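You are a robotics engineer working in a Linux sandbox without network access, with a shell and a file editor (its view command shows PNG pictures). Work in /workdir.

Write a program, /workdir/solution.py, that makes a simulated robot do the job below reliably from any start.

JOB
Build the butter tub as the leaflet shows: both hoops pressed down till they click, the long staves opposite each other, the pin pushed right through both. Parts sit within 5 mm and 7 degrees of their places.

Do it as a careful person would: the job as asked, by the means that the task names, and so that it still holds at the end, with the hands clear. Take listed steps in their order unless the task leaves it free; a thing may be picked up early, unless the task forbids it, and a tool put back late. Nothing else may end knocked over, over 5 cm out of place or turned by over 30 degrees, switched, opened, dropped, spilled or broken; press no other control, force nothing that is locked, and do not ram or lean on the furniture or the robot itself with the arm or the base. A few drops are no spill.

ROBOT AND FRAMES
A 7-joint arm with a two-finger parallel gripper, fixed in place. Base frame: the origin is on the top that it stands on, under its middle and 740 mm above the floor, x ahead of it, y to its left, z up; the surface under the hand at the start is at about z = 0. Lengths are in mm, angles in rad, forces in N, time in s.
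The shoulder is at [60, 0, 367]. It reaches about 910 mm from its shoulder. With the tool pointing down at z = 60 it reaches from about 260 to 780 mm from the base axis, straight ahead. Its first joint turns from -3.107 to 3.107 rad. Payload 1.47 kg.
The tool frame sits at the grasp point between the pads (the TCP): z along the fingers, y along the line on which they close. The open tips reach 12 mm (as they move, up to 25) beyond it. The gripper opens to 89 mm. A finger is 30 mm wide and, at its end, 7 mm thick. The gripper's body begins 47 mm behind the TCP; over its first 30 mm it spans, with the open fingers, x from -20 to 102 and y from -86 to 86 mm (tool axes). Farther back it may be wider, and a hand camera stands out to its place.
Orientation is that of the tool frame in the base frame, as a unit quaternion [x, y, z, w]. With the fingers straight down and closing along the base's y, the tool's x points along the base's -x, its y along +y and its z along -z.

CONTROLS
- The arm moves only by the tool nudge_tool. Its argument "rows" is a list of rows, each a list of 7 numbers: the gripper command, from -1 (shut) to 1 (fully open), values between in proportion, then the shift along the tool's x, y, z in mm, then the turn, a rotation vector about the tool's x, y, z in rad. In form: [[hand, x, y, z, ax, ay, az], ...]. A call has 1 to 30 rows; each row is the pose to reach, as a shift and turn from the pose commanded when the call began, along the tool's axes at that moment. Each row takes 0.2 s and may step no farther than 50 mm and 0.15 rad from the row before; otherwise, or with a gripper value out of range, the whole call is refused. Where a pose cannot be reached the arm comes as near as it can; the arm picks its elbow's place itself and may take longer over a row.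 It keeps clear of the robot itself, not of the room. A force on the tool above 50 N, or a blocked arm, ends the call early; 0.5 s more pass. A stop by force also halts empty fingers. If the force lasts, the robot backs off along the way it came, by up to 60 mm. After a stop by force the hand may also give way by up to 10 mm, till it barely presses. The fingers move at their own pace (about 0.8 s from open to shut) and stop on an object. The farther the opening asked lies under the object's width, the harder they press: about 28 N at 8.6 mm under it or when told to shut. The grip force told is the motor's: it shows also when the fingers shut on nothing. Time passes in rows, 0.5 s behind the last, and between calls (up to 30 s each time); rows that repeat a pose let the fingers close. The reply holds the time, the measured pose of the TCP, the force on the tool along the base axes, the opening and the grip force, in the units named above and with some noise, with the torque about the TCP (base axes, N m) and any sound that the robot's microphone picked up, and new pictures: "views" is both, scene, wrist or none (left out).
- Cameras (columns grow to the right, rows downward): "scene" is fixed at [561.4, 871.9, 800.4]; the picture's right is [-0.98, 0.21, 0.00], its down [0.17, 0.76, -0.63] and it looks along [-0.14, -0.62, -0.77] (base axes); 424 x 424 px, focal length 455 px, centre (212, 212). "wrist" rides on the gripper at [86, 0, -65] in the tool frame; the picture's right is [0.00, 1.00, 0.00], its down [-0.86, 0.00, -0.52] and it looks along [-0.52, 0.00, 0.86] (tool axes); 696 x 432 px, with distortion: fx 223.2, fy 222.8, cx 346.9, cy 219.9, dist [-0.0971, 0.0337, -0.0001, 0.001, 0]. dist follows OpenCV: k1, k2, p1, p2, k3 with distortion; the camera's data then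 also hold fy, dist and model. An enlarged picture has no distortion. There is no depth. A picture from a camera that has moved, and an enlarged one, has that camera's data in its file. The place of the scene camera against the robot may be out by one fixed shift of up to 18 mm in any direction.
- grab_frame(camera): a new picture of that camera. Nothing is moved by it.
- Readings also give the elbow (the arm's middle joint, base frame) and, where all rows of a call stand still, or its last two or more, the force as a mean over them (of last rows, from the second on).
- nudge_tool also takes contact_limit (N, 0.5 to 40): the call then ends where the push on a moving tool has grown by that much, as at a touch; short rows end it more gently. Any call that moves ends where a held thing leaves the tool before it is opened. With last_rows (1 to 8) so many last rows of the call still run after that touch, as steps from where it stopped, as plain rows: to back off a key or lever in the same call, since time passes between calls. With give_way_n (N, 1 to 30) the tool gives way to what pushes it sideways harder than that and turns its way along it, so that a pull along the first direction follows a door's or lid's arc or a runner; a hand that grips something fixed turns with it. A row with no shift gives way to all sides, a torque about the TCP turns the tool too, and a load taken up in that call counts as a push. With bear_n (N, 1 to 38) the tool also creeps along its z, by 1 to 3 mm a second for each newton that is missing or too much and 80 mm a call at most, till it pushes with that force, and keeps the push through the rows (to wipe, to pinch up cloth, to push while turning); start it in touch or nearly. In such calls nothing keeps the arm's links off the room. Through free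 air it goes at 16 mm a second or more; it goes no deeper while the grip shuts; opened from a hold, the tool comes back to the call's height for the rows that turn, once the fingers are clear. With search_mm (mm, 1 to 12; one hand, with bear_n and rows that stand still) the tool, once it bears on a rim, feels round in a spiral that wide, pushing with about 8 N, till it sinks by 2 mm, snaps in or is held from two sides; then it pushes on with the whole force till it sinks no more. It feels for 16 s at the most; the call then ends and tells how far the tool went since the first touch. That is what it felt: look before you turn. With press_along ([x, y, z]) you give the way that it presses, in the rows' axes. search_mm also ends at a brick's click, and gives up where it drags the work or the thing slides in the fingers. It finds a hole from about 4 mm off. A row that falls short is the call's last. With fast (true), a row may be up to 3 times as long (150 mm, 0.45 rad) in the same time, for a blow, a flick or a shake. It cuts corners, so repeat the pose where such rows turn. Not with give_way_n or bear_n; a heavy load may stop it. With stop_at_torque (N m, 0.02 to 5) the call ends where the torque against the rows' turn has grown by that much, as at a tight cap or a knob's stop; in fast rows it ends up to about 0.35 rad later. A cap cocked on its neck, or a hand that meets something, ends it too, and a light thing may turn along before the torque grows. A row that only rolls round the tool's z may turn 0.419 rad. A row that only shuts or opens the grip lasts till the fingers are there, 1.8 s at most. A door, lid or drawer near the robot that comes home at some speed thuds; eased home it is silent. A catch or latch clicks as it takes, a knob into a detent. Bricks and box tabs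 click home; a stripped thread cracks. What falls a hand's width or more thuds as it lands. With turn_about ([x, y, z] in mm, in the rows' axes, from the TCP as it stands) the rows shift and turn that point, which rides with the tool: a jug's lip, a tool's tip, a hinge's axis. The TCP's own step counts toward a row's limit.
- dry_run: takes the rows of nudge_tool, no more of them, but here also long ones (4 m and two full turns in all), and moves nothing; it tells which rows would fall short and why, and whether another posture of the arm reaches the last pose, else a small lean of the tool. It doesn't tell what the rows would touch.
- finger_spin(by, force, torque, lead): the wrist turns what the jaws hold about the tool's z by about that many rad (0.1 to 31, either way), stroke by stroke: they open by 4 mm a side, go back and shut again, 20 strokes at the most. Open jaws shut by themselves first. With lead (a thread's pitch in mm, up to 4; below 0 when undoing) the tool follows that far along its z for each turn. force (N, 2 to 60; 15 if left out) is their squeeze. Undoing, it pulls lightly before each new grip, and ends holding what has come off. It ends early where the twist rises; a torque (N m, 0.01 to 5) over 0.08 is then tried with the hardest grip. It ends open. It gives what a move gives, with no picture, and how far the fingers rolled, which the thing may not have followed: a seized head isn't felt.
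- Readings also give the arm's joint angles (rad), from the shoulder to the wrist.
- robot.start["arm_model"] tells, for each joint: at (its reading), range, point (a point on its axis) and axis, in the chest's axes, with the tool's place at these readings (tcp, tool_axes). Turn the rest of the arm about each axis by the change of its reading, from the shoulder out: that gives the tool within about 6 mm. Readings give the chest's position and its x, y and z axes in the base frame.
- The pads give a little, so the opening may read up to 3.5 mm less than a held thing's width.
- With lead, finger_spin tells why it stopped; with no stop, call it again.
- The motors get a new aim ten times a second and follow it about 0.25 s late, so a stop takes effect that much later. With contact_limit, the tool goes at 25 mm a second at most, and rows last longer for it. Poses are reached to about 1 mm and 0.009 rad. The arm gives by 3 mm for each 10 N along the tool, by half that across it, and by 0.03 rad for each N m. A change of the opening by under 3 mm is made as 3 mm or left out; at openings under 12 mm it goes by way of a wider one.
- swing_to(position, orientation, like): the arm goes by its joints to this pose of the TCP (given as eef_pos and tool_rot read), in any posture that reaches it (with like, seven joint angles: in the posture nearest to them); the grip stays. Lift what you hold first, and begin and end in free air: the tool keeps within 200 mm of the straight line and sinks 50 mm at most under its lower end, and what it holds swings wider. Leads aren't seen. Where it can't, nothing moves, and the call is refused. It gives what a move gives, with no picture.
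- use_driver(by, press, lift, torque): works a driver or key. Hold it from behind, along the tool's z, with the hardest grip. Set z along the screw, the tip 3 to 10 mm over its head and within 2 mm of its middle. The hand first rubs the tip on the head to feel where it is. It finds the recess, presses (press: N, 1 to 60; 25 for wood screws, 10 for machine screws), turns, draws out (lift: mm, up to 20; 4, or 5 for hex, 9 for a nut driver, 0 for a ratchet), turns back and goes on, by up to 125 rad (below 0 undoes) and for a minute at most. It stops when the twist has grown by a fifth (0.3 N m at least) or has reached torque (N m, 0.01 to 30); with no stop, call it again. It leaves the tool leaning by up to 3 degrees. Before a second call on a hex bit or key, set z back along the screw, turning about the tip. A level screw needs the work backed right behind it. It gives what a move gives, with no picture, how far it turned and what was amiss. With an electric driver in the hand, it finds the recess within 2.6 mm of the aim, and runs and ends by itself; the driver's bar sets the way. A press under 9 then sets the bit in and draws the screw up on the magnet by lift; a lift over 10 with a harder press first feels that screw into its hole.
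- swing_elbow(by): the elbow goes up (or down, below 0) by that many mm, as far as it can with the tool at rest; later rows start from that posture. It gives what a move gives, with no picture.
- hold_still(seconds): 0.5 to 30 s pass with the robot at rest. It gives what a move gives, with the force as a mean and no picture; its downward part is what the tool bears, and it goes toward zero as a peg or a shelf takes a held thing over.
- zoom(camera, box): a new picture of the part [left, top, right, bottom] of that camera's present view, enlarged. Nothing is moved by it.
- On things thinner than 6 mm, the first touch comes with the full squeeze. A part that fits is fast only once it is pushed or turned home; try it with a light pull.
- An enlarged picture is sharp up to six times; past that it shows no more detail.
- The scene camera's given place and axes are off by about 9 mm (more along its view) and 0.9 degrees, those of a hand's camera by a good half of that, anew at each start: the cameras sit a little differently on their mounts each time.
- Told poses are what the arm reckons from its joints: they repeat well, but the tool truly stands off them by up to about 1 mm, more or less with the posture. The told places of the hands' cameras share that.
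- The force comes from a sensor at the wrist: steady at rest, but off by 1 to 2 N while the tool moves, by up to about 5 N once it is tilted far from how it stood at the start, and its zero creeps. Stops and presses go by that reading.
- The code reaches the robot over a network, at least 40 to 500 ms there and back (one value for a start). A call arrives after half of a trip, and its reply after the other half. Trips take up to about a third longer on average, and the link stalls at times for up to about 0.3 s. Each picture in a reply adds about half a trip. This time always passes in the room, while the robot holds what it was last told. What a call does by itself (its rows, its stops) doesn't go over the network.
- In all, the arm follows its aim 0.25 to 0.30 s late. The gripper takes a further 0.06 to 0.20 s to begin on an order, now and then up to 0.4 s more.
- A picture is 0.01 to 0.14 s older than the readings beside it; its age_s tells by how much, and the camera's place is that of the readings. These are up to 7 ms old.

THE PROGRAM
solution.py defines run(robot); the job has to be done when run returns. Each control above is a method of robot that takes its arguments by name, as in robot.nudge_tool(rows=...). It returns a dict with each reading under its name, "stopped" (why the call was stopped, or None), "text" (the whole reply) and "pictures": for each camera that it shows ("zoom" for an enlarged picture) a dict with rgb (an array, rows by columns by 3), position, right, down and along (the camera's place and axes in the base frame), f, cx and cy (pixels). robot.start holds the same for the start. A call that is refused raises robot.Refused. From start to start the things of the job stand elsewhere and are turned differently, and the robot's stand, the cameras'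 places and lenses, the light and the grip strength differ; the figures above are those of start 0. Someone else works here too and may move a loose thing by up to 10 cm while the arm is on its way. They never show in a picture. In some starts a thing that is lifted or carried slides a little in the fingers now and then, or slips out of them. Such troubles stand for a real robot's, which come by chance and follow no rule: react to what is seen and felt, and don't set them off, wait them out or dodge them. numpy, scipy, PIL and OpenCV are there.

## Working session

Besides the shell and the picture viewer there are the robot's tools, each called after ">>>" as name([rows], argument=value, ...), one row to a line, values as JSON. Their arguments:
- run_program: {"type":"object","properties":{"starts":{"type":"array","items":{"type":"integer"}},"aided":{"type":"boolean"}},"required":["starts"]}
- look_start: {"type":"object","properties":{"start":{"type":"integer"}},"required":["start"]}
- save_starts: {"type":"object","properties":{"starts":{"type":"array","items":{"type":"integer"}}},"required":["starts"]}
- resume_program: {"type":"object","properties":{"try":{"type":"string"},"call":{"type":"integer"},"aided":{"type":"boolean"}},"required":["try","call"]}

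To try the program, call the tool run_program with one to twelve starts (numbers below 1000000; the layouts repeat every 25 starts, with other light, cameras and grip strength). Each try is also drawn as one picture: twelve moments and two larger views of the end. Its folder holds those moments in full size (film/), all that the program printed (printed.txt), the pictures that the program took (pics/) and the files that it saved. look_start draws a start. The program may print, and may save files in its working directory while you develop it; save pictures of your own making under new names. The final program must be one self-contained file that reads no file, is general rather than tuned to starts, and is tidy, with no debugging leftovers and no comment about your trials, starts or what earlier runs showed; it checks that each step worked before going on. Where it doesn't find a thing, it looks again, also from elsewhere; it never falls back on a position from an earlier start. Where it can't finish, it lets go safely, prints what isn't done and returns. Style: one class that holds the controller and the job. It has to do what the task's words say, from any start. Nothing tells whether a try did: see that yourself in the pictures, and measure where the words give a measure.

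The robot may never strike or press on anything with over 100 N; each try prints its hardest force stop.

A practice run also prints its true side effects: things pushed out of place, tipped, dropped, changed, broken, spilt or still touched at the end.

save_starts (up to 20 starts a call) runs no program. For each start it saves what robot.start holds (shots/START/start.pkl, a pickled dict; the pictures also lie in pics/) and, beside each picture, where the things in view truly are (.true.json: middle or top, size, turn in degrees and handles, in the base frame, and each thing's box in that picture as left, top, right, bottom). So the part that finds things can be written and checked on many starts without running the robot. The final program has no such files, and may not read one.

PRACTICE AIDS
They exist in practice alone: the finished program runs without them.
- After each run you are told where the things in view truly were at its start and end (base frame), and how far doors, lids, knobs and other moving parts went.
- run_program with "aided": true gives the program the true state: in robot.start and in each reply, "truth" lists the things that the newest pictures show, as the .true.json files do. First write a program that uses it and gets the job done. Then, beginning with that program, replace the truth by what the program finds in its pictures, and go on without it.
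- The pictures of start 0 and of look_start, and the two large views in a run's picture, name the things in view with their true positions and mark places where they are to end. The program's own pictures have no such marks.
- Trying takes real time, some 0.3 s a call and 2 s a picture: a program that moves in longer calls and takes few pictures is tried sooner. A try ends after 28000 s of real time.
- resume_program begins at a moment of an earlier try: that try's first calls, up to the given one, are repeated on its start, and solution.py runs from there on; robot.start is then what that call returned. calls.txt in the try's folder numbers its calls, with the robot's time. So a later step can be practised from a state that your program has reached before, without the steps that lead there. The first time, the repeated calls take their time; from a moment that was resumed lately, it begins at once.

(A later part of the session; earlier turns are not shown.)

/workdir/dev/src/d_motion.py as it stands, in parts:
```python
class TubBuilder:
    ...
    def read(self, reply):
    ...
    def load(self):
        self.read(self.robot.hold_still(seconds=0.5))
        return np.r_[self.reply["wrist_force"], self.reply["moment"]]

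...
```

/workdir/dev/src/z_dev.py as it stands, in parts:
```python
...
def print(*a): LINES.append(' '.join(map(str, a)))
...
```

```bash
cd /workdir; sed -n 270,520p dev/src/f_job.py; cat dev/src/z_dev.py dev/src/y_drop.py dev/src/z_all.py dev/src/z_final.py dev/src/z_resume.py dev/src/z_staves.py; cat dev/ed.py
```

```text
            return
        spot, options = self.free_spot(stave), []
        for cost, grasp, opening, lying in grasps:
            for more, goal in ((150, spot @ lying), (0, spot @ stave.on_table(turn(y=QUARTER) @ lying))):
                if lean(goal @ grasp) < 1.3 and (more or abs(lying[2, 0]) > 0.99 and grasp[2, 3] > 50):
                    cramped = self.crowding([raised(goal @ grasp, 1)], opening)[0] + 20 * lean(goal @ grasp)
                    options.append((cost + more + cramped, [stave.pose @ grasp, goal @ grasp], (grasp, opening, goal)))
        grasp, opening, goal = self.choose(options)
        self.note('rescue', np.degrees([lean(stave.pose @ grasp), lean(goal @ grasp)]), place(grasp), opening, 'upright', goal[2, 2])
        self.take(stave, grasp, opening)
        self.lift(60)
        self.put_down(goal)
        stave.lose()
        self.find(stave)

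    def stave_options(self, stave, goal):
        return [(100 * self.failures(stave.pose @ grasp), [stave.pose @ grasp, goal @ grasp], grasp)
                for grasp in self.top_grasps(stave)]

    def set_stave(self, stave, goal):
        grasp = self.choose(self.stave_options(stave, goal))
        by_plate = plate_gap(stave.outline()).min() < 35
        self.take(stave, grasp, 20 if by_plate else 27, 13.0 if stave.height == 100 else 10.0)
        self.lift(135)
        self.carry(self.aim(goal @ shift(12, 0, 165)), 185)
        if self.touch(self.aim(goal @ shift(12, 0, 36)), step=10):
            raise Setback("the stave met something on the way down")
        goal = self.sight_tub() @ goal
        self.check_hold()
        self.settle(self.aim(goal @ shift(5, 0, 32)), place(self.held))
        self.settle(self.aim(goal @ shift(-0.5, 0, 29)), place(self.held))
        proud = self.lower(goal, 5, 4)
        if proud > 1.5:
            self.note('first', proud, self.reply['wrist_force'])
            self.check_hold()
            proud = self.lower(goal, 10, 5)
        self.note('stave proud', proud, self.reply['wrist_force'])
        if proud > 12:
            raise Setback("the stave caught on the way down")
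        self.release(goal, 11, 215 - self.tool[2, 3])
        self.inspect(stave)
        if stave not in self.seated().values():
            raise Setback("the stave does not stand well in its place")

    # ------------------------------------------------------------ lid

    def draw_lid_nearer(self):
        """Slides a distant lid in under the fingertips, which rest on its top beside the cleats."""
        start = min((self.lid.pose @ shift(x, 0, 42) for x in (36, -36)), key=radius) @ turn(z=QUARTER) @ DOWN
        if abs(wrap(heading(start) - bearing(start))) > QUARTER:
            start = start @ turn(z=np.pi)
        self.choose([(0, [start], None)])
        self.drag(self.lid, start, way(bearing(start)) * (680 - radius(self.lid.pose)))
        self.find(self.lid)

    def set_lid(self):
        self.find(self.lid)
        if radius(self.lid.pose) > 705:
            self.draw_lid_nearer()
        options = []
        for along, roll, half_turn in product((0, 24, -24), (QUARTER, -QUARTER), (0, np.pi)):
            grasp = shift(0, along, 42) @ turn(z=roll) @ DOWN
            goal = self.tub @ shift(z=110) @ turn(z=half_turn)
            options.append((abs(along) / 3, [self.lid.pose @ grasp, goal @ grasp], (grasp, goal)))
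        grasp, goal = self.choose(self.roomy(options, 36))
        self.take(self.lid, grasp, 36, 13.9)
        self.lift(70)
        self.carry(self.aim(raised(goal, 75)), 194)
        goal = self.sight_tub() @ goal
        self.settle(self.aim(raised(goal, 48)), place(self.held))
        self.seat(goal, 3.5)
        self.release(goal, 16)
        self.inspect(self.lid)
        self.placed.append(self.lid)

    # ------------------------------------------------------------ pin

    def pin_options(self, alongs, goals, reaches=(0,)):
        """Ways to take the pin at one of these places along it, as deep as there is room, and bring it to a goal."""
        options = []
        for along in alongs:
            lowest = min((pose @ shift(along))[2, 3] for pose in (self.pin.pose, *goals))
            point = shift(along, 0, max(8 if along > 70 else 12, 26 - lowest))
            for k, roll in enumerate((0,) if along > 70 else (0, np.pi)):
                grasp = point @ turn(z=roll) @ DOWN
                options += [(8 * rank + 3 * k + 0.3 * abs(along - alongs[0]),
                             [self.pin.pose @ grasp] + [goal @ shift(out) @ grasp for out in reaches], (grasp, goal))
                            for rank, goal in enumerate(goals)]
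        return self.roomy(options, 26)

    def take_pin(self, options):
        grasp, goal = self.choose(options)
        self.take(self.pin, grasp, *((32, 16.3) if grasp[0, 3] > 70 else (22, 7.1)))
        self.lift(50 if self.pin.pose[2, 0] ** 2 < 0.05 else 130)
        return goal

    def park_pin(self):
        """Lays the pin on its rest or, if no one posture of the arm suits both that and the tub, on the table."""
        self.find(self.pin)
        rest_is_handy = min(radius(self.tub), radius(self.rest.pose)) > 290 or radius(self.rest.pose) < 525
        if rest_is_handy:
            ends = sorted((self.rest.pose @ turn(z=a) for a in (0, np.pi)), key=lambda end: -end[:3, 0] @ self.tub[:3, 0])
            goals = [end @ PIN_ON_REST for end in ends]
        else:
            goals = [self.free_spot(self.pin) @ PIN_ON_TABLE]
        alongs = 0, 25, -25, 80, -78
        self.drag_clear(self.pin, min(option[0] for option in self.pin_options(alongs, goals)))
        goal = self.take_pin(self.pin_options(alongs, goals))
        self.carry(self.aim(raised(goal, 50)), 178 if self.seated() else 117)
        if rest_is_handy:
            on_rest = inv(self.rest.pose) @ goal
            self.track(self.rest)
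            goal = self.rest.pose @ on_rest
        self.lay_pin(goal)

    def lay_pin(self, goal):
        self.settle(self.aim(raised(goal, 15)))
        self.lower(goal, 2, 8)
        self.release(goal, 12, 60)
        self.inspect(self.pin, (3, 3, 0, 0, 0, 0.03))

    def fetch_pin(self, along, *plan):
        """Takes the pin for the plan, by way of a better place if it fell or no one posture suits both ends."""
        self.find(self.pin)
        if self.pin.last_seen is not None or self.easiest(self.pin_options([along], *plan))[0] > 90:
            self.park_pin()
            self.find(self.pin)
        return self.take_pin(self.pin_options([along], *plan))

    def pin_line(self):
        """Where the pin belongs, from the holes of the long staves as they stand."""
        ears = sorted((stave for stave in self.staves if stave.height == 138), key=lambda ear: (inv(self.tub) @ ear.pose)[0, 3])
        if gap(self.tool, self.tub) > 90:
            self.look_over(self.tub, 240)
        view, holes = self.look(assembly(self.lid, *ears)), []
        for ear in ears:
            pose, share = locate([view], ear, ear.pose, (1, 2, 0, 0.005, 0.005, 0.02))
            self.note('ear', ear, pose, share)
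            holes.append(at_height(pose if share > 0.4 else ear.pose, 16) @ shift(z=HOLE_HEIGHT))
        left, right = map(place, holes)
        return shift(*(left + right) / 2) @ turn(z=np.arctan2(*(right - left)[1::-1])) @ shift(0.5)

    def set_pin(self):
        goal = self.fetch_pin(82, [self.pin_line()], (0, 175))
        self.carry(self.aim(goal @ shift(178)), 182)
        if self.slid:
            raise Setback("the pin has slid too far to be aimed")
        tip = apply(self.held, np.array([-94.5, 0, 0]))
        self.settle(self.aim(goal @ shift(166)), tip)
        for out in (135, 50, 0):
            if self.touch(self.aim(goal @ shift(out)), 4):
                break
        short = (inv(goal) @ self.pin.pose)[0, 3]
        self.note('pin short', short, self.reply['wrist_force'])
        if short > 4:
            self.move(self.aim(goal @ shift(178)), step=10)
            raise Setback("the pin caught on the way in")
        self.release(goal, 14)
        self.inspect(self.pin)
        self.placed.append(self.pin)

    # ------------------------------------------------------------ the job

    def recover(self):
        """Empties the hand, gets clear and sees how things stand now."""
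        if self.holding:
            self.set_aside()
        else:
            self.grip(max(self.opening + 12 * (self.hand < -0.99), 20))
            self.withdraw(50)
        self.rise(220)
        self.grip(89)
        if self.wrist():
            self.set_wrist(0)
        if not self.surveyed:
            return
        stocked = self.stocked_stand()
        if len(stocked.members) > 1 and not self.review(stocked):
            self.find_stand(stocked.pose)
        if self.seated() and self.narrow not in self.placed:
            self.review(assembly(self.bottom, *self.seated().values()))
        settled = [*self.seated().values(), *self.stocked_stand().members]
        for thing in sorted(self.parts, key=lambda part: -part.high[2]):
            if thing.pose is None or thing in self.staves and thing not in settled and self.narrow not in self.placed:
                self.find(thing)
        for thing in [thing for thing in self.placed if thing not in self.clicked]:
            was = thing.pose
            self.placed.remove(thing)
            self.find(thing)
            if norm(place(thing.pose) - place(was)) < 5 and thing.pose[2, 2] > 0.996:
                self.placed.append(thing)

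    def steps_left(self):
        """What is still to be done, in the leaflet's order."""
        pin_in_way = self.pin.pose is not None and norm((self.pin.outline() - place(self.tub))[:, :2], axis=1).min() < 100
        steps = [("find the parts", not self.surveyed, self.survey),
                 ("set the wide hoop", self.wide not in self.placed, lambda: self.set_hoop(self.wide)),
                 ("press the wide hoop home", self.wide not in self.clicked, self.click_wide),
                 ("take the pin off the wide hoop", pin_in_way and self.narrow not in self.placed, self.park_pin),
                 ("set the staves", len(self.seated()) < 8 and self.narrow not in self.placed, self.fill_ring),
                 ("set the narrow hoop", self.narrow not in self.placed, lambda: self.set_hoop(self.narrow)),
                 ("press the narrow hoop home", self.narrow not in self.clicked, self.click_narrow),
                 ("take the pin off the narrow hoop", pin_in_way and self.lid not in self.placed, self.park_pin),
                 ("set the lid", self.lid not in self.placed, self.set_lid),
                 ("push the pin through", self.pin not in self.placed, self.set_pin)]
        return [(words, step) for words, open_, step in steps if open_]

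    def work(self):
        """Takes the steps one by one; after a setback, it goes on from how things then stand."""
        setbacks = 0
        for _ in range(80):
            if not self.steps_left():
                return
            try:
                if setbacks:
                    self.recover()
                self.steps_left()[0][1]()
                setbacks = 0
            except self.mishaps as mishap:
                print(f"Setback: {mishap}")
                setbacks += 1
                if setbacks > 7:
                    break
        raise DeadEnd("too many tries went wrong")

    def build(self):
        try:
            self.work()
        except DeadEnd as reason:
            print(f"Giving up: {reason}")
        if self.holding:
            with suppress(*self.mishaps):
                self.set_aside()
        with suppress(*self.mishaps):
            if self.holding:
                self.touch(at_height(self.tool, 30))
                self.release(self.holding.pose)
            self.rise(300)
        left = [words for words, _ in self.steps_left()]
        print(f"Not done: {', '.join(left)}." if left else "The tub is built.")

import pickle, traceback, builtins, time
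np.set_printoptions(precision=1, suppress=True, linewidth=170)
LINES = []
def print(*a): LINES.append(' '.join(map(str, a)))
class Dev(TubBuilder):
    def __init__(self, robot):
        self.log = []; self.truth = []; self.calls = 0
        super().__init__(robot)
    def true_of(self, thing, pose):
        ts = sorted([t for t in self.truth if t['name'] == thing.name], key=lambda t: norm((t['centre'] - apply(pose, (thing.low + thing.high) / 2))[:2]))
        if not ts: return ''
        t = ts[0]; mid = np.array([-1.0, 0, thing.height / 2]) if thing.name.endswith('stave') else np.array([0, 0, 0 if thing is self.pin else getattr(thing, 'height', 24) / 2])
        e = pose[:3, :3].T @ (apply(pose, mid) - t['centre'])
        return f"err {e} tilt {np.degrees(np.arccos(min(1, pose[2, 2]))):.0f}/{t['tilt']}" + (' BAD' if norm(e) > 3 else '')
    def note(self, *a):
        if a[0] == 'look':
            view, reply, thing = a[1:]; self.truth = reply.get('truth', []); p = dict(reply['pictures']['zoom'])
            p['rgb'] = cv2.imencode('.png', p['rgb'])[1]
            self.log.append(dict(name=thing and thing.name, index=self.parts.index(thing) if thing in self.parts else None, pic=p, truth=self.truth, tool=self.tool, opening=self.opening, mount=self.mount,
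                poses=[p.pose for p in self.parts], held=self.held if self.holding else None, tub=self.tub, joints=self.joints, kind=traceback.extract_stack()[-3].name, clock=self.reply['clock']))
            return
        if len(a) > 2 and isinstance(a[1], Part):
            thing, pose = a[1:3]; d = inv(thing.pose if thing.pose is not None else self.tub) @ pose
            a = (a[0], thing.name, 'd', place(d), np.degrees(rotation_vector(d)), *[round(float(x), 2) for x in a[3:]], self.true_of(thing, pose))
        print(f'  [{len(self.log) - 1} t{self.reply["clock"]:.0f}]', *[round(float(x), 2) if isinstance(x, float) else x for x in a])
    def read(self, reply):
        super().read(reply)
        for l in reply['text'].split('\n'):
            if l.startswith(('heard', 'out of')) or l.startswith('stopped') and 'as was asked' not in l: print('   !!', l.split('; the comm')[0].replace('approached as far as the arm can', '')[:150], place(self.tool), self.joints, self.opening)
    def recover(self):
        print('RECOVER at', (inv(self.tub if self.tub is not None else np.eye(4)) @ self.tool)[:3, 3]); super().recover()
    def set_wrist(self, f):
        super().set_wrist(f); print('  wrist', f, self.joints)
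    def see_hold(self):
        was, s0, self.slid = self.held, self.slid, False; ok = super().see_hold()
        if self.slid: d = self.held @ inv(was); print('EVENT slide', self.holding.name, place(d), np.degrees(rotation_vector(d))[1].round())
        self.slid |= s0; return ok
def run(robot):
    b = Dev(robot)
    try:
        b.build()
        if b.steps_left(): raise DeadEnd(b.steps_left()[0][0])
        print('DONE', b.reply['clock'])
    except (Setback, DeadEnd) as e:
        print('FAILED', e); b.look(); print('TRUTH', [(t['name'], (inv(b.tub) @ shift(*t['centre']))[:3, 3].round().tolist(), t['tilt']) for t in robot.grab_frame(camera='scene').get('truth', []) + b.truth] if b.tub is not None else '')
    except Exception: print('CRASH', traceback.format_exc())
    pickle.dump(dict(start={k: v for k, v in robot.start.items()}, log=b.log), open('log.pkl', 'wb'))
    open('log.txt', 'w').write('\n'.join(LINES) + '\n'); builtins.print([l[:60] for l in LINES if l.startswith(('FAIL', 'DONE', 'CRASH'))])

class Dropper(Dev):
    """Test only: lets go in mid-carry."""
    armed = None; takes = 0; PLAN = None
    def take(self, thing, *a):
        super().take(thing, *a); self.z0 = self.tool[2, 3]
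        if self.takes == 0: self.rng = np.random.default_rng(int(abs(self.tool[0, 3]) * 10) + int(self.lens['f'] * 100)); self.plan = self.PLAN(); print('PLAN', self.plan)
        self.armed = int(self.rng.integers(2, 24 if thing is not self.pin else 14)) if self.takes in self.plan else None
        self.takes += 1
    def send(self, poses, **options):
        if self.holding and self.armed is not None and not options and self.tool[2, 3] > self.z0 + 20:
            if self.armed < len(poses):
                k, self.armed = self.armed, None; thing = self.holding
                steps = [inv(self.tool) @ p for p in poses[:k + 2]][:30]
                rows = [[self.hand if i < k else (self.opening + 16) / 44.4 - 1, *map(float, place(s)), *map(float, rotation_vector(s))] for i, s in enumerate(steps)]
                self.read(self.robot.nudge_tool(rows=rows)); self.holding = None; self.grip(0)
                print('INJECT', thing.name, (inv(self.tub) @ thing.pose)[:3, 3]); thing.lose()
                raise Setback(f'the {thing.name} slipped out')
            self.armed -= len(poses)
        return super().send(poses, **options)
class All(Dropper):
    def PLAN(self): return sorted(int(k) for k in self.rng.choice(19, 3, replace=False))
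Dev = All


def run(robot):
    TubBuilder(robot).build()

class Resumed(Dev):
    def __init__(self, robot):
        class R:
            start = robot.grab_frame(camera='wrist')
            def __getattr__(s, n): return getattr(robot, n)
        R.start = dict(robot.hold_still(seconds=0.5), pictures=R.start['pictures'])
        super().__init__(R())
        A = lambda a: None if a is None else np.array(a)
        for part, pose in zip(self.parts, [[[-0.9999994229053082, -0.0010743319093381842, 0.0, 269.93928404672494], [0.001074331909338188, -0.9999994229053081, 0.0, 229.6518595280745], [0.0, 0.0, 1.0, -1.2434497875801753e-14], [0.0, 0.0, 0.0, 1.0]], [[-0.9999994229053082, -0.0010743319093381842, 0.0, 269.99670053380504], [0.001074331909338188, -0.9999994229053081, 0.0, 229.64850731779234], [0.0, 0.0, 1.0, -1.2434497875801753e-14], [0.0, 0.0, 0.0, 1.0]], [[0.06523711996060641, 0.9978697901927127, 0.0, 359.11676599804184], [-0.9978697901927136, 0.06523711996060648, 0.0, 471.6359303970353], [0.0, 0.0, 0.9999999999999987, 0.0], [0.0, 0.0, 0.0, 1.0]], [[0.9999927284630047, 0.0010792045436966498, 0.0036576411345667025, 270.27277566909385], [-0.0010694482640765022, 0.9999958682824407, -0.002668276308512507, 230.55388953773468], [-0.0036605056381425836, 0.0026643452480806366, 0.9999897509289144, 12.0], [0.0, 0.0, 0.0, 1.0]], [[0.11639462330194118, -0.9932030465450653, 0.0, 204.38169654314078], [0.9932030465450654, 0.11639462330194117, 0.0, -138.80689117530542], [0.0, 0.0, 0.9999999999999999, 0.0], [0.0, 0.0, 0.0, 1.0]], [[0.9999372747141376, 0.011200296302465336, 0.0, 168.15300544379116], [-0.011200296302465336, 0.9999372747141376, 0.0, 701.0621424902891], [0.0, 0.0, 0.9999999999999998, 0.0], [0.0, 0.0, 0.0, 1.0]], [[0.21509579215205363, 0.9765929552267315, 0.0, 404.67966756699576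], [-0.9765929552267313, 0.21509579215205368, 0.0, -35.589423440316814], [0.0, 0.0, 0.9999999999999998, 22.199999999999996], [0.0, 0.0, 0.0, 1.0]], [[0.0008198138244330227, 0.9999601730965882, -0.008887076343475797, 270.60597622538785], [-0.9998044325229496, 0.0009952227305051753, 0.019751107289943424, 167.09637709199222], [0.019759165284885864, 0.008869146089572798, 0.9997654293057374, 17.1391852688753], [0.0, 0.0, 0.0, 1.0]], [[0.7141119382040558, 0.7000312161287587, -0.0006604239084030951, 311.4451049308336], [-0.7000273551521405, 0.7141041066694916, -0.004126363588669001, 187.57002463611366], [-0.0024169718960320137, 0.0034090003019177327, 0.9999912684437781, 16.033629593143047], [0.0, 0.0, 0.0, 1.0]], [[0.9999725331623379, 0.007091458459124823, 0.002155026176227004, 329.7579422748252], [-0.007107754980620674, 0.9999454699255196, 0.0076509472986819975, 229.25888859501157], [-0.002100652287547559, -0.0076660545493920165, 0.9999684089348082, 16.057571813536864], [0.0, 0.0, 0.0, 1.0]], [[-0.014663244698680336, -0.9998827732902789, 0.0044078262497575, 269.0307973572502], [0.9998921695517078, -0.01466662048952226, -0.0007345152111352146, 289.4685222330177], [0.0007990770211226869, 0.004396580575601193, 0.9999900157277356, 16.331559028639624], [0.0, 0.0, 0.0, 1.0]], [[0.7092556402974449, -0.7048531869553758, -0.011765268594979861, 312.96337881205824], [0.7048936299758, 0.7093123761546288, -0.0009609648358572069, 271.3626172114314], [0.009022589750308584, -0.007611693157596369, 0.999930325073438, 15.719114932587992], [0.0, 0.0, 0.0, 1.0]], [[-0.9999718513313963, -0.00645266077719519, 0.003828800563730025, 208.77933416270736], [0.006438429327725001, -0.9999723622717909, -0.0037177036416338825, 230.46493702105604], [0.003852683824850273, -0.003692947531386571, 0.9999857593815413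, 16.338568241531444], [0.0, 0.0, 0.0, 1.0]], [[-0.7054084401940323, 0.7087054705970797, 0.011639950549487493, 226.26903561842602], [-0.7087199915242451, -0.7054810086339272, 0.0035383711974582, 186.26493819989594], [0.010719427078743219, -0.005753468747548937, 0.9999259930017191, 16.32974410709948], [0.0, 0.0, 0.0, 1.0]], [[-0.009724604066759969, -0.9978241371376305, -0.06521060819596108, 397.4925678956854], [0.005582607017215927, -0.06526685115941785, 0.9978522298610278, 155.74711373708288], [-0.9999371313110816, 0.009339672653620363, 0.006205154316141448, 5.444801524833723], [0.0, 0.0, 0.0, 1.0]], [[-0.221174085104561, -0.975234343159715, 0.0, 404.1315847769814], [0.9752343431597148, -0.22117408510456105, 0.0, -32.73835051485673], [0.0, 0.0, 0.9999999999999998, 0.0], [0.0, 0.0, 0.0, 1.0]]]): part.pose = A(pose)
        mount = A([[0.9999895751329496, -0.003262812760365379, -0.00319431969495822, -0.6715764602559584], [0.0032562423662739095, 0.9999925767309167, -0.0020599438617615413, -40.25566418090132], [0.003201017193781379, 0.00204952090799853, 0.9999927764503967, -104.03124013236761], [0.0, 0.0, 0.0, 1.0]]); self.camera = self.camera @ inv(self.mount) @ mount; self.mount = mount
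        self.tub = A([[-0.0010743319093384062, 0.9999994229053082, 0.0, 269.99670053380504], [-0.9999994229053081, -0.0010743319093384101, 0.0, 229.64850731779234], [0.0, 0.0, 1.0, -1.2434497875801753e-14], [0.0, 0.0, 0.0, 1.0]]); self.back = heading(self.tub) + QUARTER; self.surveyed = True
        self.placed = [getattr(self, n) for n in ['wide']]; self.clicked = [getattr(self, n) for n in ['wide']]
        for part in self.parts:
            if part.pose is None: part.last_seen = self.tool
        self.hand = self.opening / 44.4 - 1; self.overviews = [self.look()]
        self.recover()
Dev = Resumed
class Staves(Dropper):
    def PLAN(self): return [int(self.rng.integers(1, 3)), int(self.rng.integers(4, 7)), int(self.rng.integers(8, 11))]
    def click_wide(self): self.clicked.append(self.wide)
    def steps_left(self): return [s for s in super().steps_left() if 'wide' in s[0] or 'staves' in s[0]]
Dev = Staves
def edit(f,*pairs):
    f='/workdir/dev/src/'+f; s=open(f).read()
    for p in pairs:
        if len(p)==2:
            a,b=p; assert s.count(a)==1,(s.count(a),a); s=s.replace(a,b)
        else:
            a,e,b=p; i=s.index(a); j=s.index(e,i) if e else len(s); s=s[:i]+b+s[j:]
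    open(f,'w').write(s)
```

```bash
cd /workdir; grep -n 'INJECT' runs/069_start536/log.txt; grep -n '\[18[0-9] \|\[19[0-9] \|\[20[0-9] ' runs/069_start536/log.txt | cut -c1-220 | head -50; tail -5 runs/069_start536/log.txt | cut -c1-1200
```

```text
50:INJECT locking pin [ 40.4  22.1 125.6]
278:INJECT short stave [399.4 140.6 184.6]
283:  [180 t1097] review long stave d [-1.1  0.8 -0.1] [0.4 0.6 0.4] 0.71 err [-0.1  0.6  0.9] tilt 0/0
284:  [180 t1097] review long stave d [ 0.1 -0.   0.3] [-0.  -0.1  0. ] 0.66 err [-0.1 -1.4  0.9] tilt 0/0
285:  [180 t1097] review short stave d [-0.7 -1.3 -0.4] [-0.6  0.4 -0.1] 0.7 err [ 0.3 -1.4  0.6] tilt 1/0
286:  [180 t1097] review short stave d [-0.4 -0.5 -0.6] [-0.4  0.2 -0. ] 0.73 err [1.2 0.6 0.1] tilt 0/0
287:  [180 t1097] review short stave d [ 1.4 -1.   0.1] [-0.5 -0.9  0.4] 0.63 err [1.2 0.2 1.3] tilt 2/0
288:  [180 t1097] review short stave d [-0.8  0.1  0.7] [0.  0.3 0.4] 0.7 err [-0.7 -0.4  0.7] tilt 0/0
289:  [180 t1097] review short stave d [-0.8  2.1  1. ] [0.9 0.3 0.4] 0.68 err [-0.1  1.3  0.9] tilt 1/0
290:  [180 t1097] choose 0.98 0
291:  [183 t1115] hunt short stave 0.77
292:  [183 t1115] choose 0.46 0
293:  [186 t1136] closer short stave 0.83
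294:  [186 t1136] fallen short stave d [371.5 159.2   9. ] [-82.3 -58.4 -81.1] 0.83 err [1.3 0.8 1.1] tilt 90/90
295:  [187 t1136] still short stave d [-0.  -0.1 -0. ] [ 0. -0.  0.] 0.77 err [1.3 0.7 1.1] tilt 90/90
296:  [187 t1136] spot [400. 140.] 6.38 470.22
297:  [187 t1136] choose 34.17 0
298:  [187 t1136] rescue [16.9 72.8] [16.9  0.  61.5] 64.42 upright 1.0
299:  [188 t1156] track short stave d [-0.  -0.   0.3] [-0.1  0.  -0. ] 0.61 err [1.3 0.7 1.5] tilt 90/90
300:  [189 t1157] track short stave d [0.  0.1 0.3] [-0.1  0.  -0. ] 0.42 err [1.3 0.9 1.7] tilt 90/90
303:  [189 t1163] choose 0.15 0
304:  [192 t1175] review long stave d [-0.4  0.  -0.5] [0.  0.2 0.2] 0.7 err [-0.2  0.7  0.4] tilt 1/0
305:  [192 t1175] review long stave d [-0.3  0.8 -0.7] [ 0.3  0.2 -0.2] 0.66 err [-0.2 -1.   0.2] tilt 0/0
306:  [192 t1175] review short stave d [ 0.4 -0.9  0.1] [-0.6 -0.2 -0.1] 0.67 err [ 0.5 -1.9  0.6] tilt 1/0
307:  [192 t1175] review short stave d [-0.3 -1.3  0.3] [-1.2  0.2  0.5] 0.69 err [1.  0.3 0.5] tilt 1/0
308:  [192 t1175] review short stave d [-1.5 -3.3 -1.5] [-1.9  1.  -0.3] 0.59 err [ 0.5 -1.5 -0.2] tilt 1/0
309:  [192 t1175] review short stave d [ 0.4 -0.3 -0.9] [-0.2  0.  -0.4] 0.71 err [-0.3 -0.5 -0.2] tilt 0/0
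310:  [192 t1175] review short stave d [ 1.9 -1.2  0.2] [-0.1 -1.3  0.1] 0.7 err [0.6 0.3 1. ] tilt 1/0
311:  [192 t1175] choose 1.25 0
312:  [193 t1187] still short stave d [ 0.   0.5 -0.8] [ 0.4 -0.   0. ] 0.63 err [1.3 1.  0.7] tilt 90/90
313:  [194 t1187] still short stave d [ 0.   0.1 -0.1] [-0.  0. -0.] 0.63 err [1.3 1.1 0.6] tilt 90/90
314:  [194 t1187] spot [400. 140.] 6.38 470.22
315:  [194 t1187] choose 34.17 0
316:  [194 t1187] rescue [16.9 72.8] [16.9  0.  61.5] 64.42 upright 1.0
317:  [195 t1200] track short stave d [-0.  -0.8  0.8] [-0.6  0.  -0. ] 0.64 err [1.3 0.8 1.4] tilt 90/90
318:  [196 t1201] track short stave d [0.  0.5 1. ] [ 0.7 -0.   0. ] 0.42 err [1.3 0.7 2.4] tilt 90/90
321:  [196 t1206] choose 0.15 0
322:  [199 t1218] review long stave d [-0.4  0.2 -0. ] [0.1 0.1 0. ] 0.71 err [-0.5  0.7  0.4] tilt 1/0
323:  [199 t1218] review long stave d [1.3 0.  0.6] [ 0.  -0.4  0.4] 0.66 err [ 0.6 -1.   0.7] tilt 0/0
324:  [199 t1218] review short stave d [ 0.  -0.   0.6] [-0.4  0.   0.1] 0.66 err [ 0.6 -1.6  1.2] tilt 2/0
325:  [199 t1218] review short stave d [-0.2  0.6  0.2] [ 0.2 -0.   0.2] 0.69 err [0.8 0.7 0.7] tilt 1/0
326:  [199 t1218] review short stave d [-0.6  3.3  1.7] [1.6 0.5 0.4] 0.6 err [0.4 0.5 1.5] tilt 1/0
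327:  [199 t1218] review short stave d [-0.1 -0.3  0.7] [ 0.1 -0.2 -0. ] 0.71 err [-0.5 -0.9  0.5] tilt 0/0
328:  [199 t1218] review short stave d [-0.7 -0.8 -0.4] [-0.6  0.4  0.5] 0.68 err [ 0.3 -0.   0.6] tilt 1/0
329:  [199 t1218] choose 1.24 0
330:  [200 t1232] still short stave d [ 0.   0.7 -0.6] [ 0.6 -0.   0. ] 0.63 err [1.3 0.9 0.8] tilt 90/90
331:  [201 t1232] still short stave d [-0.  -1.1 -0. ] [-0.5  0.  -0. ] 0.68 err [1.3 0.2 0.8] tilt 90/90
332:  [201 t1232] spot [400. 140.] 6.38 470.22
333:  [201 t1232] choose 34.17 0
334:  [201 t1232] rescue [16.9 72.8] [16.9  0.  61.5] 64.42 upright 1.0
335:  [202 t1245] track short stave d [0.  0.4 0.5] [-0.  0. -0.] 0.61 err [1.3 0.6 1.3] tilt 90/90
336:  [203 t1246] track short stave d [0.  0.2 0.6] [-0.  0. -0.] 0.44 err [1.3 0.8 1.9] tilt 90/90
Setback: the short stave is no longer where it was
Giving up: too many tries went wrong
Not done: set the staves, set the narrow hoop, press the narrow hoop home, set the lid, push the pin through.
FAILED set the staves
TRUTH [('long stave', [-58.0, -2.0, 85.0], 0), ('short stave', [385.0, 206.0, 7.0], 90), ('short stave', [-41.0, 40.0, 66.0], 0), ('short stave', [1.0, -60.0, 66.0], 0), ('long stave', [60.0, 0.0, 85.0], 0), ('short stave', [42.0, -42.0, 66.0], 0), ('short stave', [-0.0, 59.0, 66.0], 0), ('short stave', [41.0, 41.0, 66.0], 0), ('tub lid', [-460.0, -215.0, 17.0], 0), ('locking pin', [194.0, 102.0, 22.0], 23), ('wide hoop', [0.0, -1.0, 26.0], 0), ('narrow hoop', [407.0, -37.0, 10.0], 0), ('juniper billet', [379.0, 320.0, 28.0], 0), ('pin rest', [192.0, 103.0, 12.0], 0), ('long stave', [-58.0, -2.0, 85.0], 0), ('short stave', [385.0, 206.0, 7.0], 90), ('short stave', [-41.0, 40.0, 66.0], 0), ('short stave', [1.0, -60.0, 66.0], 0), ('long stave', [60.0, 0.0, 85.0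], 0), ('short stave', [42.0, -42.0, 66.0], 0), ('short stave', [-0.0, 59.0, 66.0], 0), ('short stave', [41.0, 41.0, 66.0], 0), ('tub lid', [-460.0, -215.0, 17.0], 0), ('locking pin', [194.0, 102.0, 22.0], 23), ('wide hoop', [0.0, -1.0, 26.0], 0), ('narrow hoop', [407.0, -37.0, 10.0], 0), ('juniper billet', [379.0, 320.0, 28.0], 0), ('pin rest', [192.0, 103.0, 12.0], 0)]
```

```bash
cd /workdir; grep -n 'INJECT' runs/069_start538/log.txt; awk '/INJECT narrow/{f=1} f' runs/069_start538/log.txt | cut -c1-230 | head -90; grep -n 'stopped' runs/069_start538/log.txt | cut -c1-250 | head
```

```text
198:INJECT short stave [-140.4  -45.2  183.9]
314:INJECT narrow hoop [ -0.5 -15.1 200.4]
INJECT narrow hoop [ -0.5 -15.1 200.4]
Setback: the narrow hoop slipped out
RECOVER at [  0.1  51.  234. ]
  [193 t1325] choose 1.3 0
  [196 t1332] review long stave d [-0.3 -0.2  0. ] [-0.5  0.1  0.4] 0.67 err [-0.9  0.5  0.5] tilt 0/0
  [196 t1332] review long stave d [ 0.7 -3.2  0. ] [-0.6 -0.1 -1.2] 0.63 err [ 0.8 -1.3  0.5] tilt 1/0
  [196 t1332] review short stave d [-1.1 -4.3 -0.1] [-3.  -1.7  1.7] 0.51 err [ 0.4 -0.5  0.5] tilt 3/3
  [196 t1332] review short stave d [-3.2  0.8 -0.8] [0.6 3.1 0. ] 0.69 err [0.3 0.  0.3] tilt 2/1
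  [196 t1332] review short stave d [ 1.2 -2.2  0.4] [-1.3  1.2 -0.5] 0.53 err [ 1.1 -0.   1. ] tilt 2/2
  [196 t1332] review short stave d [-2.3 -1.   0.2] [ 1.9  3.4 -0.3] 0.56 err [-2.  -0.4 -0.2] tilt 4/2
  [196 t1332] review short stave d [ 1.7 -1.3  0.6] [ 1.2 -6.3 -3.9] 0.63 err [-1.2  0.1  0.2] tilt 6/6
  [196 t1332] review short stave d [ 0.4  0.3 -0.5] [-0.1  1.4  0.5] 0.56 err [ 1.4 -0.5  0.7] tilt 1/2
  [197 t1332] still short stave d [0.1 0.1 0. ] [ 0.  -0.  -0.3] 0.67 err [-1.9 -0.3 -0.2] tilt 4/2
  [198 t1332] still short stave d [-0.1 -0.2  0. ] [0.  0.  0.2] 0.81 err [-1.3 -0.2  0.3] tilt 6/6
  [199 t1332] still short stave d [-0.   0.3  0. ] [-0.  0. -0.] 0.57 err [ 0.4 -0.2  0.5] tilt 3/3
  [199 t1332] choose 2.49 0
  [202 t1346] hunt narrow hoop 0.64
  [202 t1346] choose 1.55 0
  [205 t1357] closer narrow hoop 0.68
  [205 t1357] fallen narrow hoop d [19.3  9.4 89.8] [ 0.7 47.1 40. ] 0.68 err [0.1 0.3 0.6] tilt 46/46
  [206 t1357] still short stave d [-0.1  0.4 -0. ] [-0.   0.   0.4] 0.59 err [-2.   0.1 -0.2] tilt 4/2
  [206 t1357] spot [400.  20.] 4.54 354.67
  [206 t1357] choose 326.85 1
  wrist 1 [-1.   0.5  1.4  1.8  2.6 -1.3 -1. ]
  [206 t1376] rescue [24.8 21.2] [13.4  0.  75.5] 64.42 upright 1.0
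   !! out of reach, : row 1 (row 1: the arm would meet the robot's body; short by 21.0 mm and 0.0 rad) [151.  136.5 243.9] [-1.2  0.4  3.   2.9  2.6 -1.  -0.9] 64.8
   !! out of reach, : row 1 (row 1: the arm would meet the robot's body; short by 8.0 mm and 0.0 rad) [151.  136.5 244. ] [-1.2  0.4  3.   2.9  2.6 -1.  -0.9] 64.8
Setback: the arm did not get where it should
RECOVER at [  -6.  -119.7  244. ]
   !! out of reach, : row 1 (row 1: the arm would meet the robot's body; short by 25.0 mm and 0.0 rad) [151.  136.5 244. ] [-1.2  0.4  3.   2.9  2.6 -1.  -0.9] 64.8
   !! out of reach, : row 1 (row 1: the arm would meet the robot's body; short by 11.0 mm and 0.052 rad) [150.9 136.8 255.8] [-1.2  0.5  3.   2.8  2.6 -1.  -1. ] 64.8
   !! out of reach, : row 1 (row 1: the arm would meet the robot's body; short by 8.0 mm and 0.035 rad) [150.8 136.8 255.7] [-1.2  0.5  3.   2.8  2.6 -1.  -1. ] 64.8
Setback: the arm did not get where it should
RECOVER at [  -6.3 -119.9  255.7]
   !! out of reach, : row 1 (row 1: the arm would meet the robot's body; short by 24.0 mm and 0.0 rad) [151.  136.6 256.8] [-1.2  0.5  3.   2.8  2.6 -1.  -1. ] 64.8
   !! stopped in row 2: the force on the tool passed its limit at 58 N (the readings are from after the stop) [148.9 146.7 259.9] [-1.1  0.5  3.   2.8  2.5 -1.  -0.8] 86.9
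Setback: the arm did not get where it should
RECOVER at [ -16.2 -121.8  259.9]
   !! out of reach, : row 1 (row 1: the arm would meet the robot's body; short by 26.0 mm and 0.035 rad) [149.2 146.6 259.7] [-1.1  0.5  3.   2.8  2.5 -1.  -0.8] 85.9
   !! out of reach, : row 1 (row 1: the arm would meet the robot's body; short by 20.0 mm and 0.105 rad) [149.2 146.6 259.7] [-1.1  0.5  3.   2.8  2.5 -1.  -0.8] 85.9
   !! out of reach, : row 1 (row 1: the arm would meet the robot's body; short by 7.0 mm and 0.035 rad) [149.2 146.5 259.7] [-1.1  0.5  3.   2.8  2.5 -1.  -0.8] 85.9
Setback: the arm did not get where it should
RECOVER at [ -16.  -121.5  259.7]
   !! out of reach, : row 1 (row 1: the arm would meet the robot's body; short by 25.0 mm and 0.0 rad) [149.1 146.5 259.7] [-1.1  0.5  3.   2.8  2.5 -1.  -0.8] 85.9
   !! out of reach, : row 1 (row 1: the arm would meet the robot's body; short by 20.0 mm and 0.105 rad) [149.1 146.5 259.7] [-1.1  0.5  3.   2.8  2.5 -1.  -0.8] 85.9
   !! out of reach, : row 1 (row 1: the arm would meet the robot's body; short by 7.0 mm and 0.035 rad) [149.1 146.5 259.7] [-1.1  0.5  3.   2.8  2.5 -1.  -0.8] 85.9
Setback: the arm did not get where it should
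RECOVER at [ -16.  -121.6  259.7]
   !! out of reach, : row 1 (row 1: the arm would meet the robot's body; short by 25.0 mm and 0.0 rad) [149.1 146.5 259.7] [-1.1  0.5  3.   2.8  2.5 -1.  -0.8] 85.9
   !! out of reach, : row 1 (row 1: the arm would meet the robot's body; short by 20.0 mm and 0.105 rad) [149.1 146.5 259.7] [-1.1  0.5  3.   2.8  2.5 -1.  -0.8] 85.9
   !! out of reach, : row 1 (row 1: the arm would meet the robot's body; short by 7.0 mm and 0.035 rad) [149.1 146.5 259.7] [-1.1  0.5  3.   2.8  2.5 -1.  -0.8] 85.9
Setback: the arm did not get where it should
RECOVER at [ -16.  -121.6  259.7]
   !! out of reach, : row 1 (row 1: the arm would meet the robot's body; short by 25.0 mm and 0.0 rad) [149.1 146.5 259.7] [-1.1  0.5  3.   2.8  2.5 -1.  -0.8] 85.9
   !! out of reach, : row 1 (row 1: the arm would meet the robot's body; short by 20.0 mm and 0.105 rad) [149.1 146.5 259.7] [-1.1  0.5  3.   2.8  2.5 -1.  -0.8] 85.9
   !! out of reach, : row 1 (row 1: the arm would meet the robot's body; short by 7.0 mm and 0.035 rad) [149.1 146.5 259.7] [-1.1  0.5  3.   2.8  2.5 -1.  -0.8] 85.9
Setback: the arm did not get where it should
Giving up: too many tries went wrong
   !! out of reach, : row 1 (row 1: the arm would meet the robot's body; short by 20.0 mm and 0.0 rad) [149.1 146.5 259.7] [-1.1  0.5  3.   2.8  2.5 -1.  -0.8] 85.9
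Not done: set the staves, set the narrow hoop, press the narrow hoop home, set the lid, push the pin through.
FAILED set the staves
TRUTH [('long stave', [-60.0, 0.0, 85.0], 0), ('short stave', [-43.0, -42.0, 66.0], 2), ('short stave', [-43.0, 42.0, 66.0], 2), ('short stave', [0.0, 56.0, 66.0], 3), ('long stave', [59.0, 0.0, 85.0], 0), ('short stave', [42.0, 4
54:   !! stopped in row 2: the held thing left the tool [276.5 -84.3 126.5] [ 1.8  0.8 -1.8  3.   1.2  0.9  0.9] 0.0
349:   !! stopped in row 2: the force on the tool passed its limit at 58 N (the readings are from after the stop) [148.9 146.7 259.9] [-1.1  0.5  3.   2.8  2.5 -1.  -0.8] 86.9
```

```bash
cd /workdir; python - <<'E'
import re,glob,collections
rows=[]
for f in sorted(glob.glob('runs/06*_start*/log.txt'))+sorted(glob.glob('runs/05[89]*_start*/log.txt')):
    L=open(f).read().split('\n')
    for i,l in enumerate(L):
        m=re.match(r'\s+\[(\d+) t\d+\] track (.*?) d \[(.*?)\] \[.*?\] ([\d.]+) ?(.*)',l)
        if m: rows.append((float(m[4]),m[2],m[3],m[5],f[5:17],m[1]))
rows.sort()
print(len(rows))
for r in rows[:60]: print(r)
E
```

```text
1489
(0.02, 'wide hoop', ' 4.9 -4.8  0. ', 'err [-4.1 74.8 -0. ] tilt 0/0 BAD', '067_start413', '39')
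(0.04, 'wide hoop', '-1.4 -3.3  0. ', 'err [-0.3 76.6 -0. ] tilt 0/0 BAD', '059_start422', '35')
(0.04, 'wide hoop', '13.   0.8  0. ', 'err [-47.9  32.3   0. ] tilt 0/0 BAD', '069_start525', '39')
(0.06, 'narrow hoop', '-0.8 13.9  0. ', 'err [ 14.5 -42.1  -0.5] tilt 0/0 BAD', '058_start417', '111')
(0.08, 'tub lid', '-8.3  0.5  0. ', 'err [-61.1  18.7  -0. ] tilt 0/0 BAD', '067_start414', '139')
(0.08, 'wide hoop', ' -6.2 -10.3   0. ', 'err [-8.2 40.3  0. ] tilt 0/0 BAD', '058_start420', '35')
(0.2, 'short stave', '-9.2  6.5 -3.2', 'err [-28.   -1.   -3.6] tilt 94/90 BAD', '069_start533', '142')
(0.42, 'short stave', ' 0.   0.  -0.2', 'err [1.3 0.9 1.7] tilt 90/90', '069_start536', '218')
(0.42, 'short stave', '0.  0.1 0.3', 'err [1.3 0.9 1.7] tilt 90/90', '069_start536', '189')
(0.42, 'short stave', '0.  0.5 1. ', 'err [1.3 0.7 2.4] tilt 90/90', '069_start536', '196')
(0.43, 'short stave', '0.  0.1 0.2', 'err [1.3 0.9 1.8] tilt 90/90', '069_start536', '234')
(0.43, 'short stave', '0.  0.2 0.7', 'err [1.3 0.8 2.1] tilt 90/90', '069_start536', '226')
(0.43, 'short stave', '0.  0.4 0.5', 'err [1.3 0.8 1.7] tilt 90/90', '069_start536', '210')
(0.44, 'short stave', '0.  0.2 0.6', 'err [1.3 0.8 1.9] tilt 90/90', '069_start536', '203')
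(0.48, 'locking pin', '-0.2 -0.3  0. ', 'err [-0.8  0.8  0.3] tilt 1/23', '058_start408', '124')
(0.5, 'locking pin', '-0.3 -0.1  0. ', 'err [-1.6 -0.2  0.3] tilt 1/23', '064_start405', '125')
(0.5, 'locking pin', '-0.6 -0.4  0. ', 'err [-2.1  0.3  0.3] tilt 1/23', '067_start407', '124')
(0.51, 'narrow hoop', '0.1 0.4 0. ', 'err [ 1.1 -1.9 -0.5] tilt 0/0', '058_start419', '131')
(0.52, 'tub lid', '0.2 0.2 0. ', 'err [1.9 1.1 0. ] tilt 0/0', '058_start419', '181')
(0.53, 'locking pin', ' 1.8  0.  -0. ', 'err [0.9 0.8 0.3] tilt 1/23', '058_start408', '125')
(0.55, 'locking pin', ' 0.9 -0.8 -0. ', 'err [-0.1 -0.1  0.3] tilt 1/23', '064_start400', '127')
(0.56, 'locking pin', ' 0.4 -0.2 -0. ', 'err [ 1.1 -0.3  0.3] tilt 1/23', '067_start402', '129')
(0.56, 'locking pin', '-0.8 -0.7  0. ', 'err [-1.5 -0.4  0.3] tilt 1/23', '059_start421', '141')
(0.56, 'tub lid', ' 0.2 -0.2  0. ', 'err [-1.3 -0.3 -0. ] tilt 0/0', '058_start419', '171')
(0.57, 'locking pin', ' 0.2  0.1 -0. ', 'err [ 1.1 -0.7  0.3] tilt 1/23', '067_start409', '125')
(0.57, 'locking pin', ' 0.8 -1.2 -0. ', 'err [ 0.8 -0.8  0.3] tilt 1/23', '067_start409', '124')
(0.57, 'locking pin', ' 1.8  0.1 -0. ', 'err [-0.4  0.4  0.3] tilt 1/23', '067_start407', '125')
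(0.57, 'locking pin', ' 3.2 -0.2 -0.1', 'err [ 4.4 -0.   0.2] tilt 1/22 BAD', '067_start413', '141')
(0.57, 'locking pin', '-0.1 -0.1  0. ', 'err [-0.7 -0.9  0.3] tilt 1/22', '067_start411', '130')
(0.57, 'locking pin', '-0.2 -0.7  0. ', 'err [-0.9 -0.1  1.4] tilt 0/22', '058_start421', '86')
(0.57, 'locking pin', '-0.3 -0.5  0. ', 'err [-1.3 -0.2  0.3] tilt 1/23', '064_start405', '124')
(0.57, 'tub lid', '1.3 2.3 0. ', 'err [1.7 1.  0. ] tilt 0/0', '058_start419', '180')
(0.58, 'locking pin', ' 0.3 -0.3 -0. ', 'err [ 0.5 -0.3  0.3] tilt 1/1', '066_start401', '54')
(0.58, 'locking pin', '-0.1 -0.1  0. ', 'err [0.3 0.6 0.3] tilt 1/23', '069_start528', '250')
(0.58, 'locking pin', '-0.2  0.   0. ', 'err [-0.   1.4  0.3] tilt 1/23', '069_start528', '282')
(0.58, 'locking pin', '-0.5 -0.5  0. ', 'err [-0.6  0.2 -0. ] tilt 0/23', '063_start424', '57')
(0.58, 'locking pin', '-0.6 -0.3  0. ', 'err [-0.9  0.1 -0. ] tilt 0/22', '067_start409', '47')
(0.58, 'narrow hoop', '-3.   0.3  0. ', 'err [-1.9 -1.5 -0.5] tilt 0/0', '058_start419', '132')
(0.58, 'short stave', '-0.   0.1  0. ', 'err [ 2.6 -3.2 -1.3] tilt 3/0 BAD', '058_start423', '119')
(0.58, 'short stave', '-0.2  0.1  0.7', 'err [ 0.9 -1.  -0.5] tilt 105/106', '069_start536', '137')
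(0.58, 'wide hoop', '-0.1  0.6  0. ', 'err [-0.4  1.3 -0. ] tilt 0/0', '058_start417', '35')
(0.58, 'wide hoop', '-0.2  0.3  0. ', 'err [0.8 0.3 0. ] tilt 0/0', '069_start538', '53')
(0.59, 'locking pin', ' 0.   0.1 -0. ', 'err [-0.4 -0.1  0.3] tilt 1/23', '058_start418', '168')
(0.59, 'locking pin', ' 0.1  0.  -0. ', 'err [ 0.3 -0.1  0.3] tilt 1/23', '062_start423', '125')
(0.59, 'locking pin', ' 0.2  0.1 -0. ', 'err [ 0.7 -0.5  0.3] tilt 1/23', '064_start406', '127')
(0.59, 'locking pin', ' 0.7  0.6 -0. ', 'err [-0.4  0.4  0.3] tilt 1/23', '064_start404', '128')
(0.59, 'locking pin', ' 0.8 -0.4 -0. ', 'err [ 0.7 -0.1  0.3] tilt 1/23', '067_start402', '128')
(0.59, 'locking pin', ' 1.2 -0.8 -0. ', 'err [1.1 0.2 0.3] tilt 1/22', '067_start413', '140')
(0.59, 'locking pin', '-0.4  0.3  0. ', 'err [-1.3  0.2  1.4] tilt 0/22', '058_start421', '87')
(0.59, 'locking pin', '-0.5  0.2  0. ', 'err [-0.1  0.1  0.3] tilt 1/23', '069_start528', '242')
(0.59, 'locking pin', '-0.5 -0.3  0. ', 'err [-0.2  0.6  0.3] tilt 1/23', '069_start528', '274')
(0.59, 'long stave', '-0.1  0.2  0. ', 'err [-0.4 -1.1 -0. ] tilt 0/0', '067_start413', '77')
(0.59, 'long stave', '-0.2  0.6  0. ', 'err [-0.1  1.3 -0. ] tilt 0/0', '067_start402', '64')
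(0.59, 'pin rest', '0.4 0.3 0. ', 'err [ 0.1  0.5 -0. ] tilt 0/0', '064_start400', '149')
(0.59, 'tub lid', '0.1 0.3 0. ', 'err [ 1.1  2.  -0. ] tilt 0/0', '058_start419', '153')
(0.59, 'tub lid', '0.7 0.1 0. ', 'err [-0.7  2.2 -0. ] tilt 0/0', '058_start419', '161')
(0.6, 'locking pin', ' 0.1  0.1 -0. ', 'err [ 0.1 -0.   0.3] tilt 1/23', '064_start400', '128')
(0.6, 'locking pin', ' 0.2  0.1 -0. ', 'err [0.4 0.3 0.3] tilt 1/23', '067_start410', '125')
(0.6, 'locking pin', ' 1.2 -1.9 -0. ', 'err [ 2.4 -0.3  0.3] tilt 1/23', '058_start419', '145')
(0.6, 'locking pin', ' 2.1  1.2 -0. ', 'err [ 0.9 -0.1  0.3] tilt 1/23', '067_start414', '129')
```

```bash
cd /workdir; python - <<'E'
import pickle,numpy as np
np.set_printoptions(precision=0,suppress=True,linewidth=170)
for r in ('069_start533','069_start535'):
    d=pickle.load(open(f'runs/{r}/log.pkl','rb')); last=None
    print(r, [ (t['name'],t['centre']) for t in d['start'].get('truth',[]) if 'leaf' in t['name']])
    for i,e in enumerate(d['log']):
        for t in e['truth']:
            if 'leaf' in t['name'] and e['tub'] is not None:
                c=(np.linalg.inv(e['tub'])@np.r_[t['centre'],1])[:3]
                if last is None or np.linalg.norm(c-last)>3:
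                    print(i,e['kind'],e['name'],round(e['clock']),c,t.get('turn'), 'prev seen at', prev if last is not None else None); last=c
                prev=i
E
```

```text
069_start533 [('tub leaflet', [522.0, -183.0, 133.0])]
9 find_resting None 47 [-110.  229.  133.] None prev seen at None
142 track short stave 855 [-100.  286.  133.] None prev seen at 141
143 look_around stave stand 867 [-101.  289.  133.] None prev seen at 142
069_start535 [('tub leaflet', [548.0, 74.0, 133.0])]
9 find_resting None 49 [-144.  277.  133.] None prev seen at None
137 track short stave 884 [-143.  282.  133.] None prev seen at 136
148 look_around patch of table 968 [-144.  289.  133.] None prev seen at 147
155 track short stave 1013 [-145.  311.  133.] None prev seen at 154
156 track short stave 1014 [-144.  325.  133.] None prev seen at 155
```

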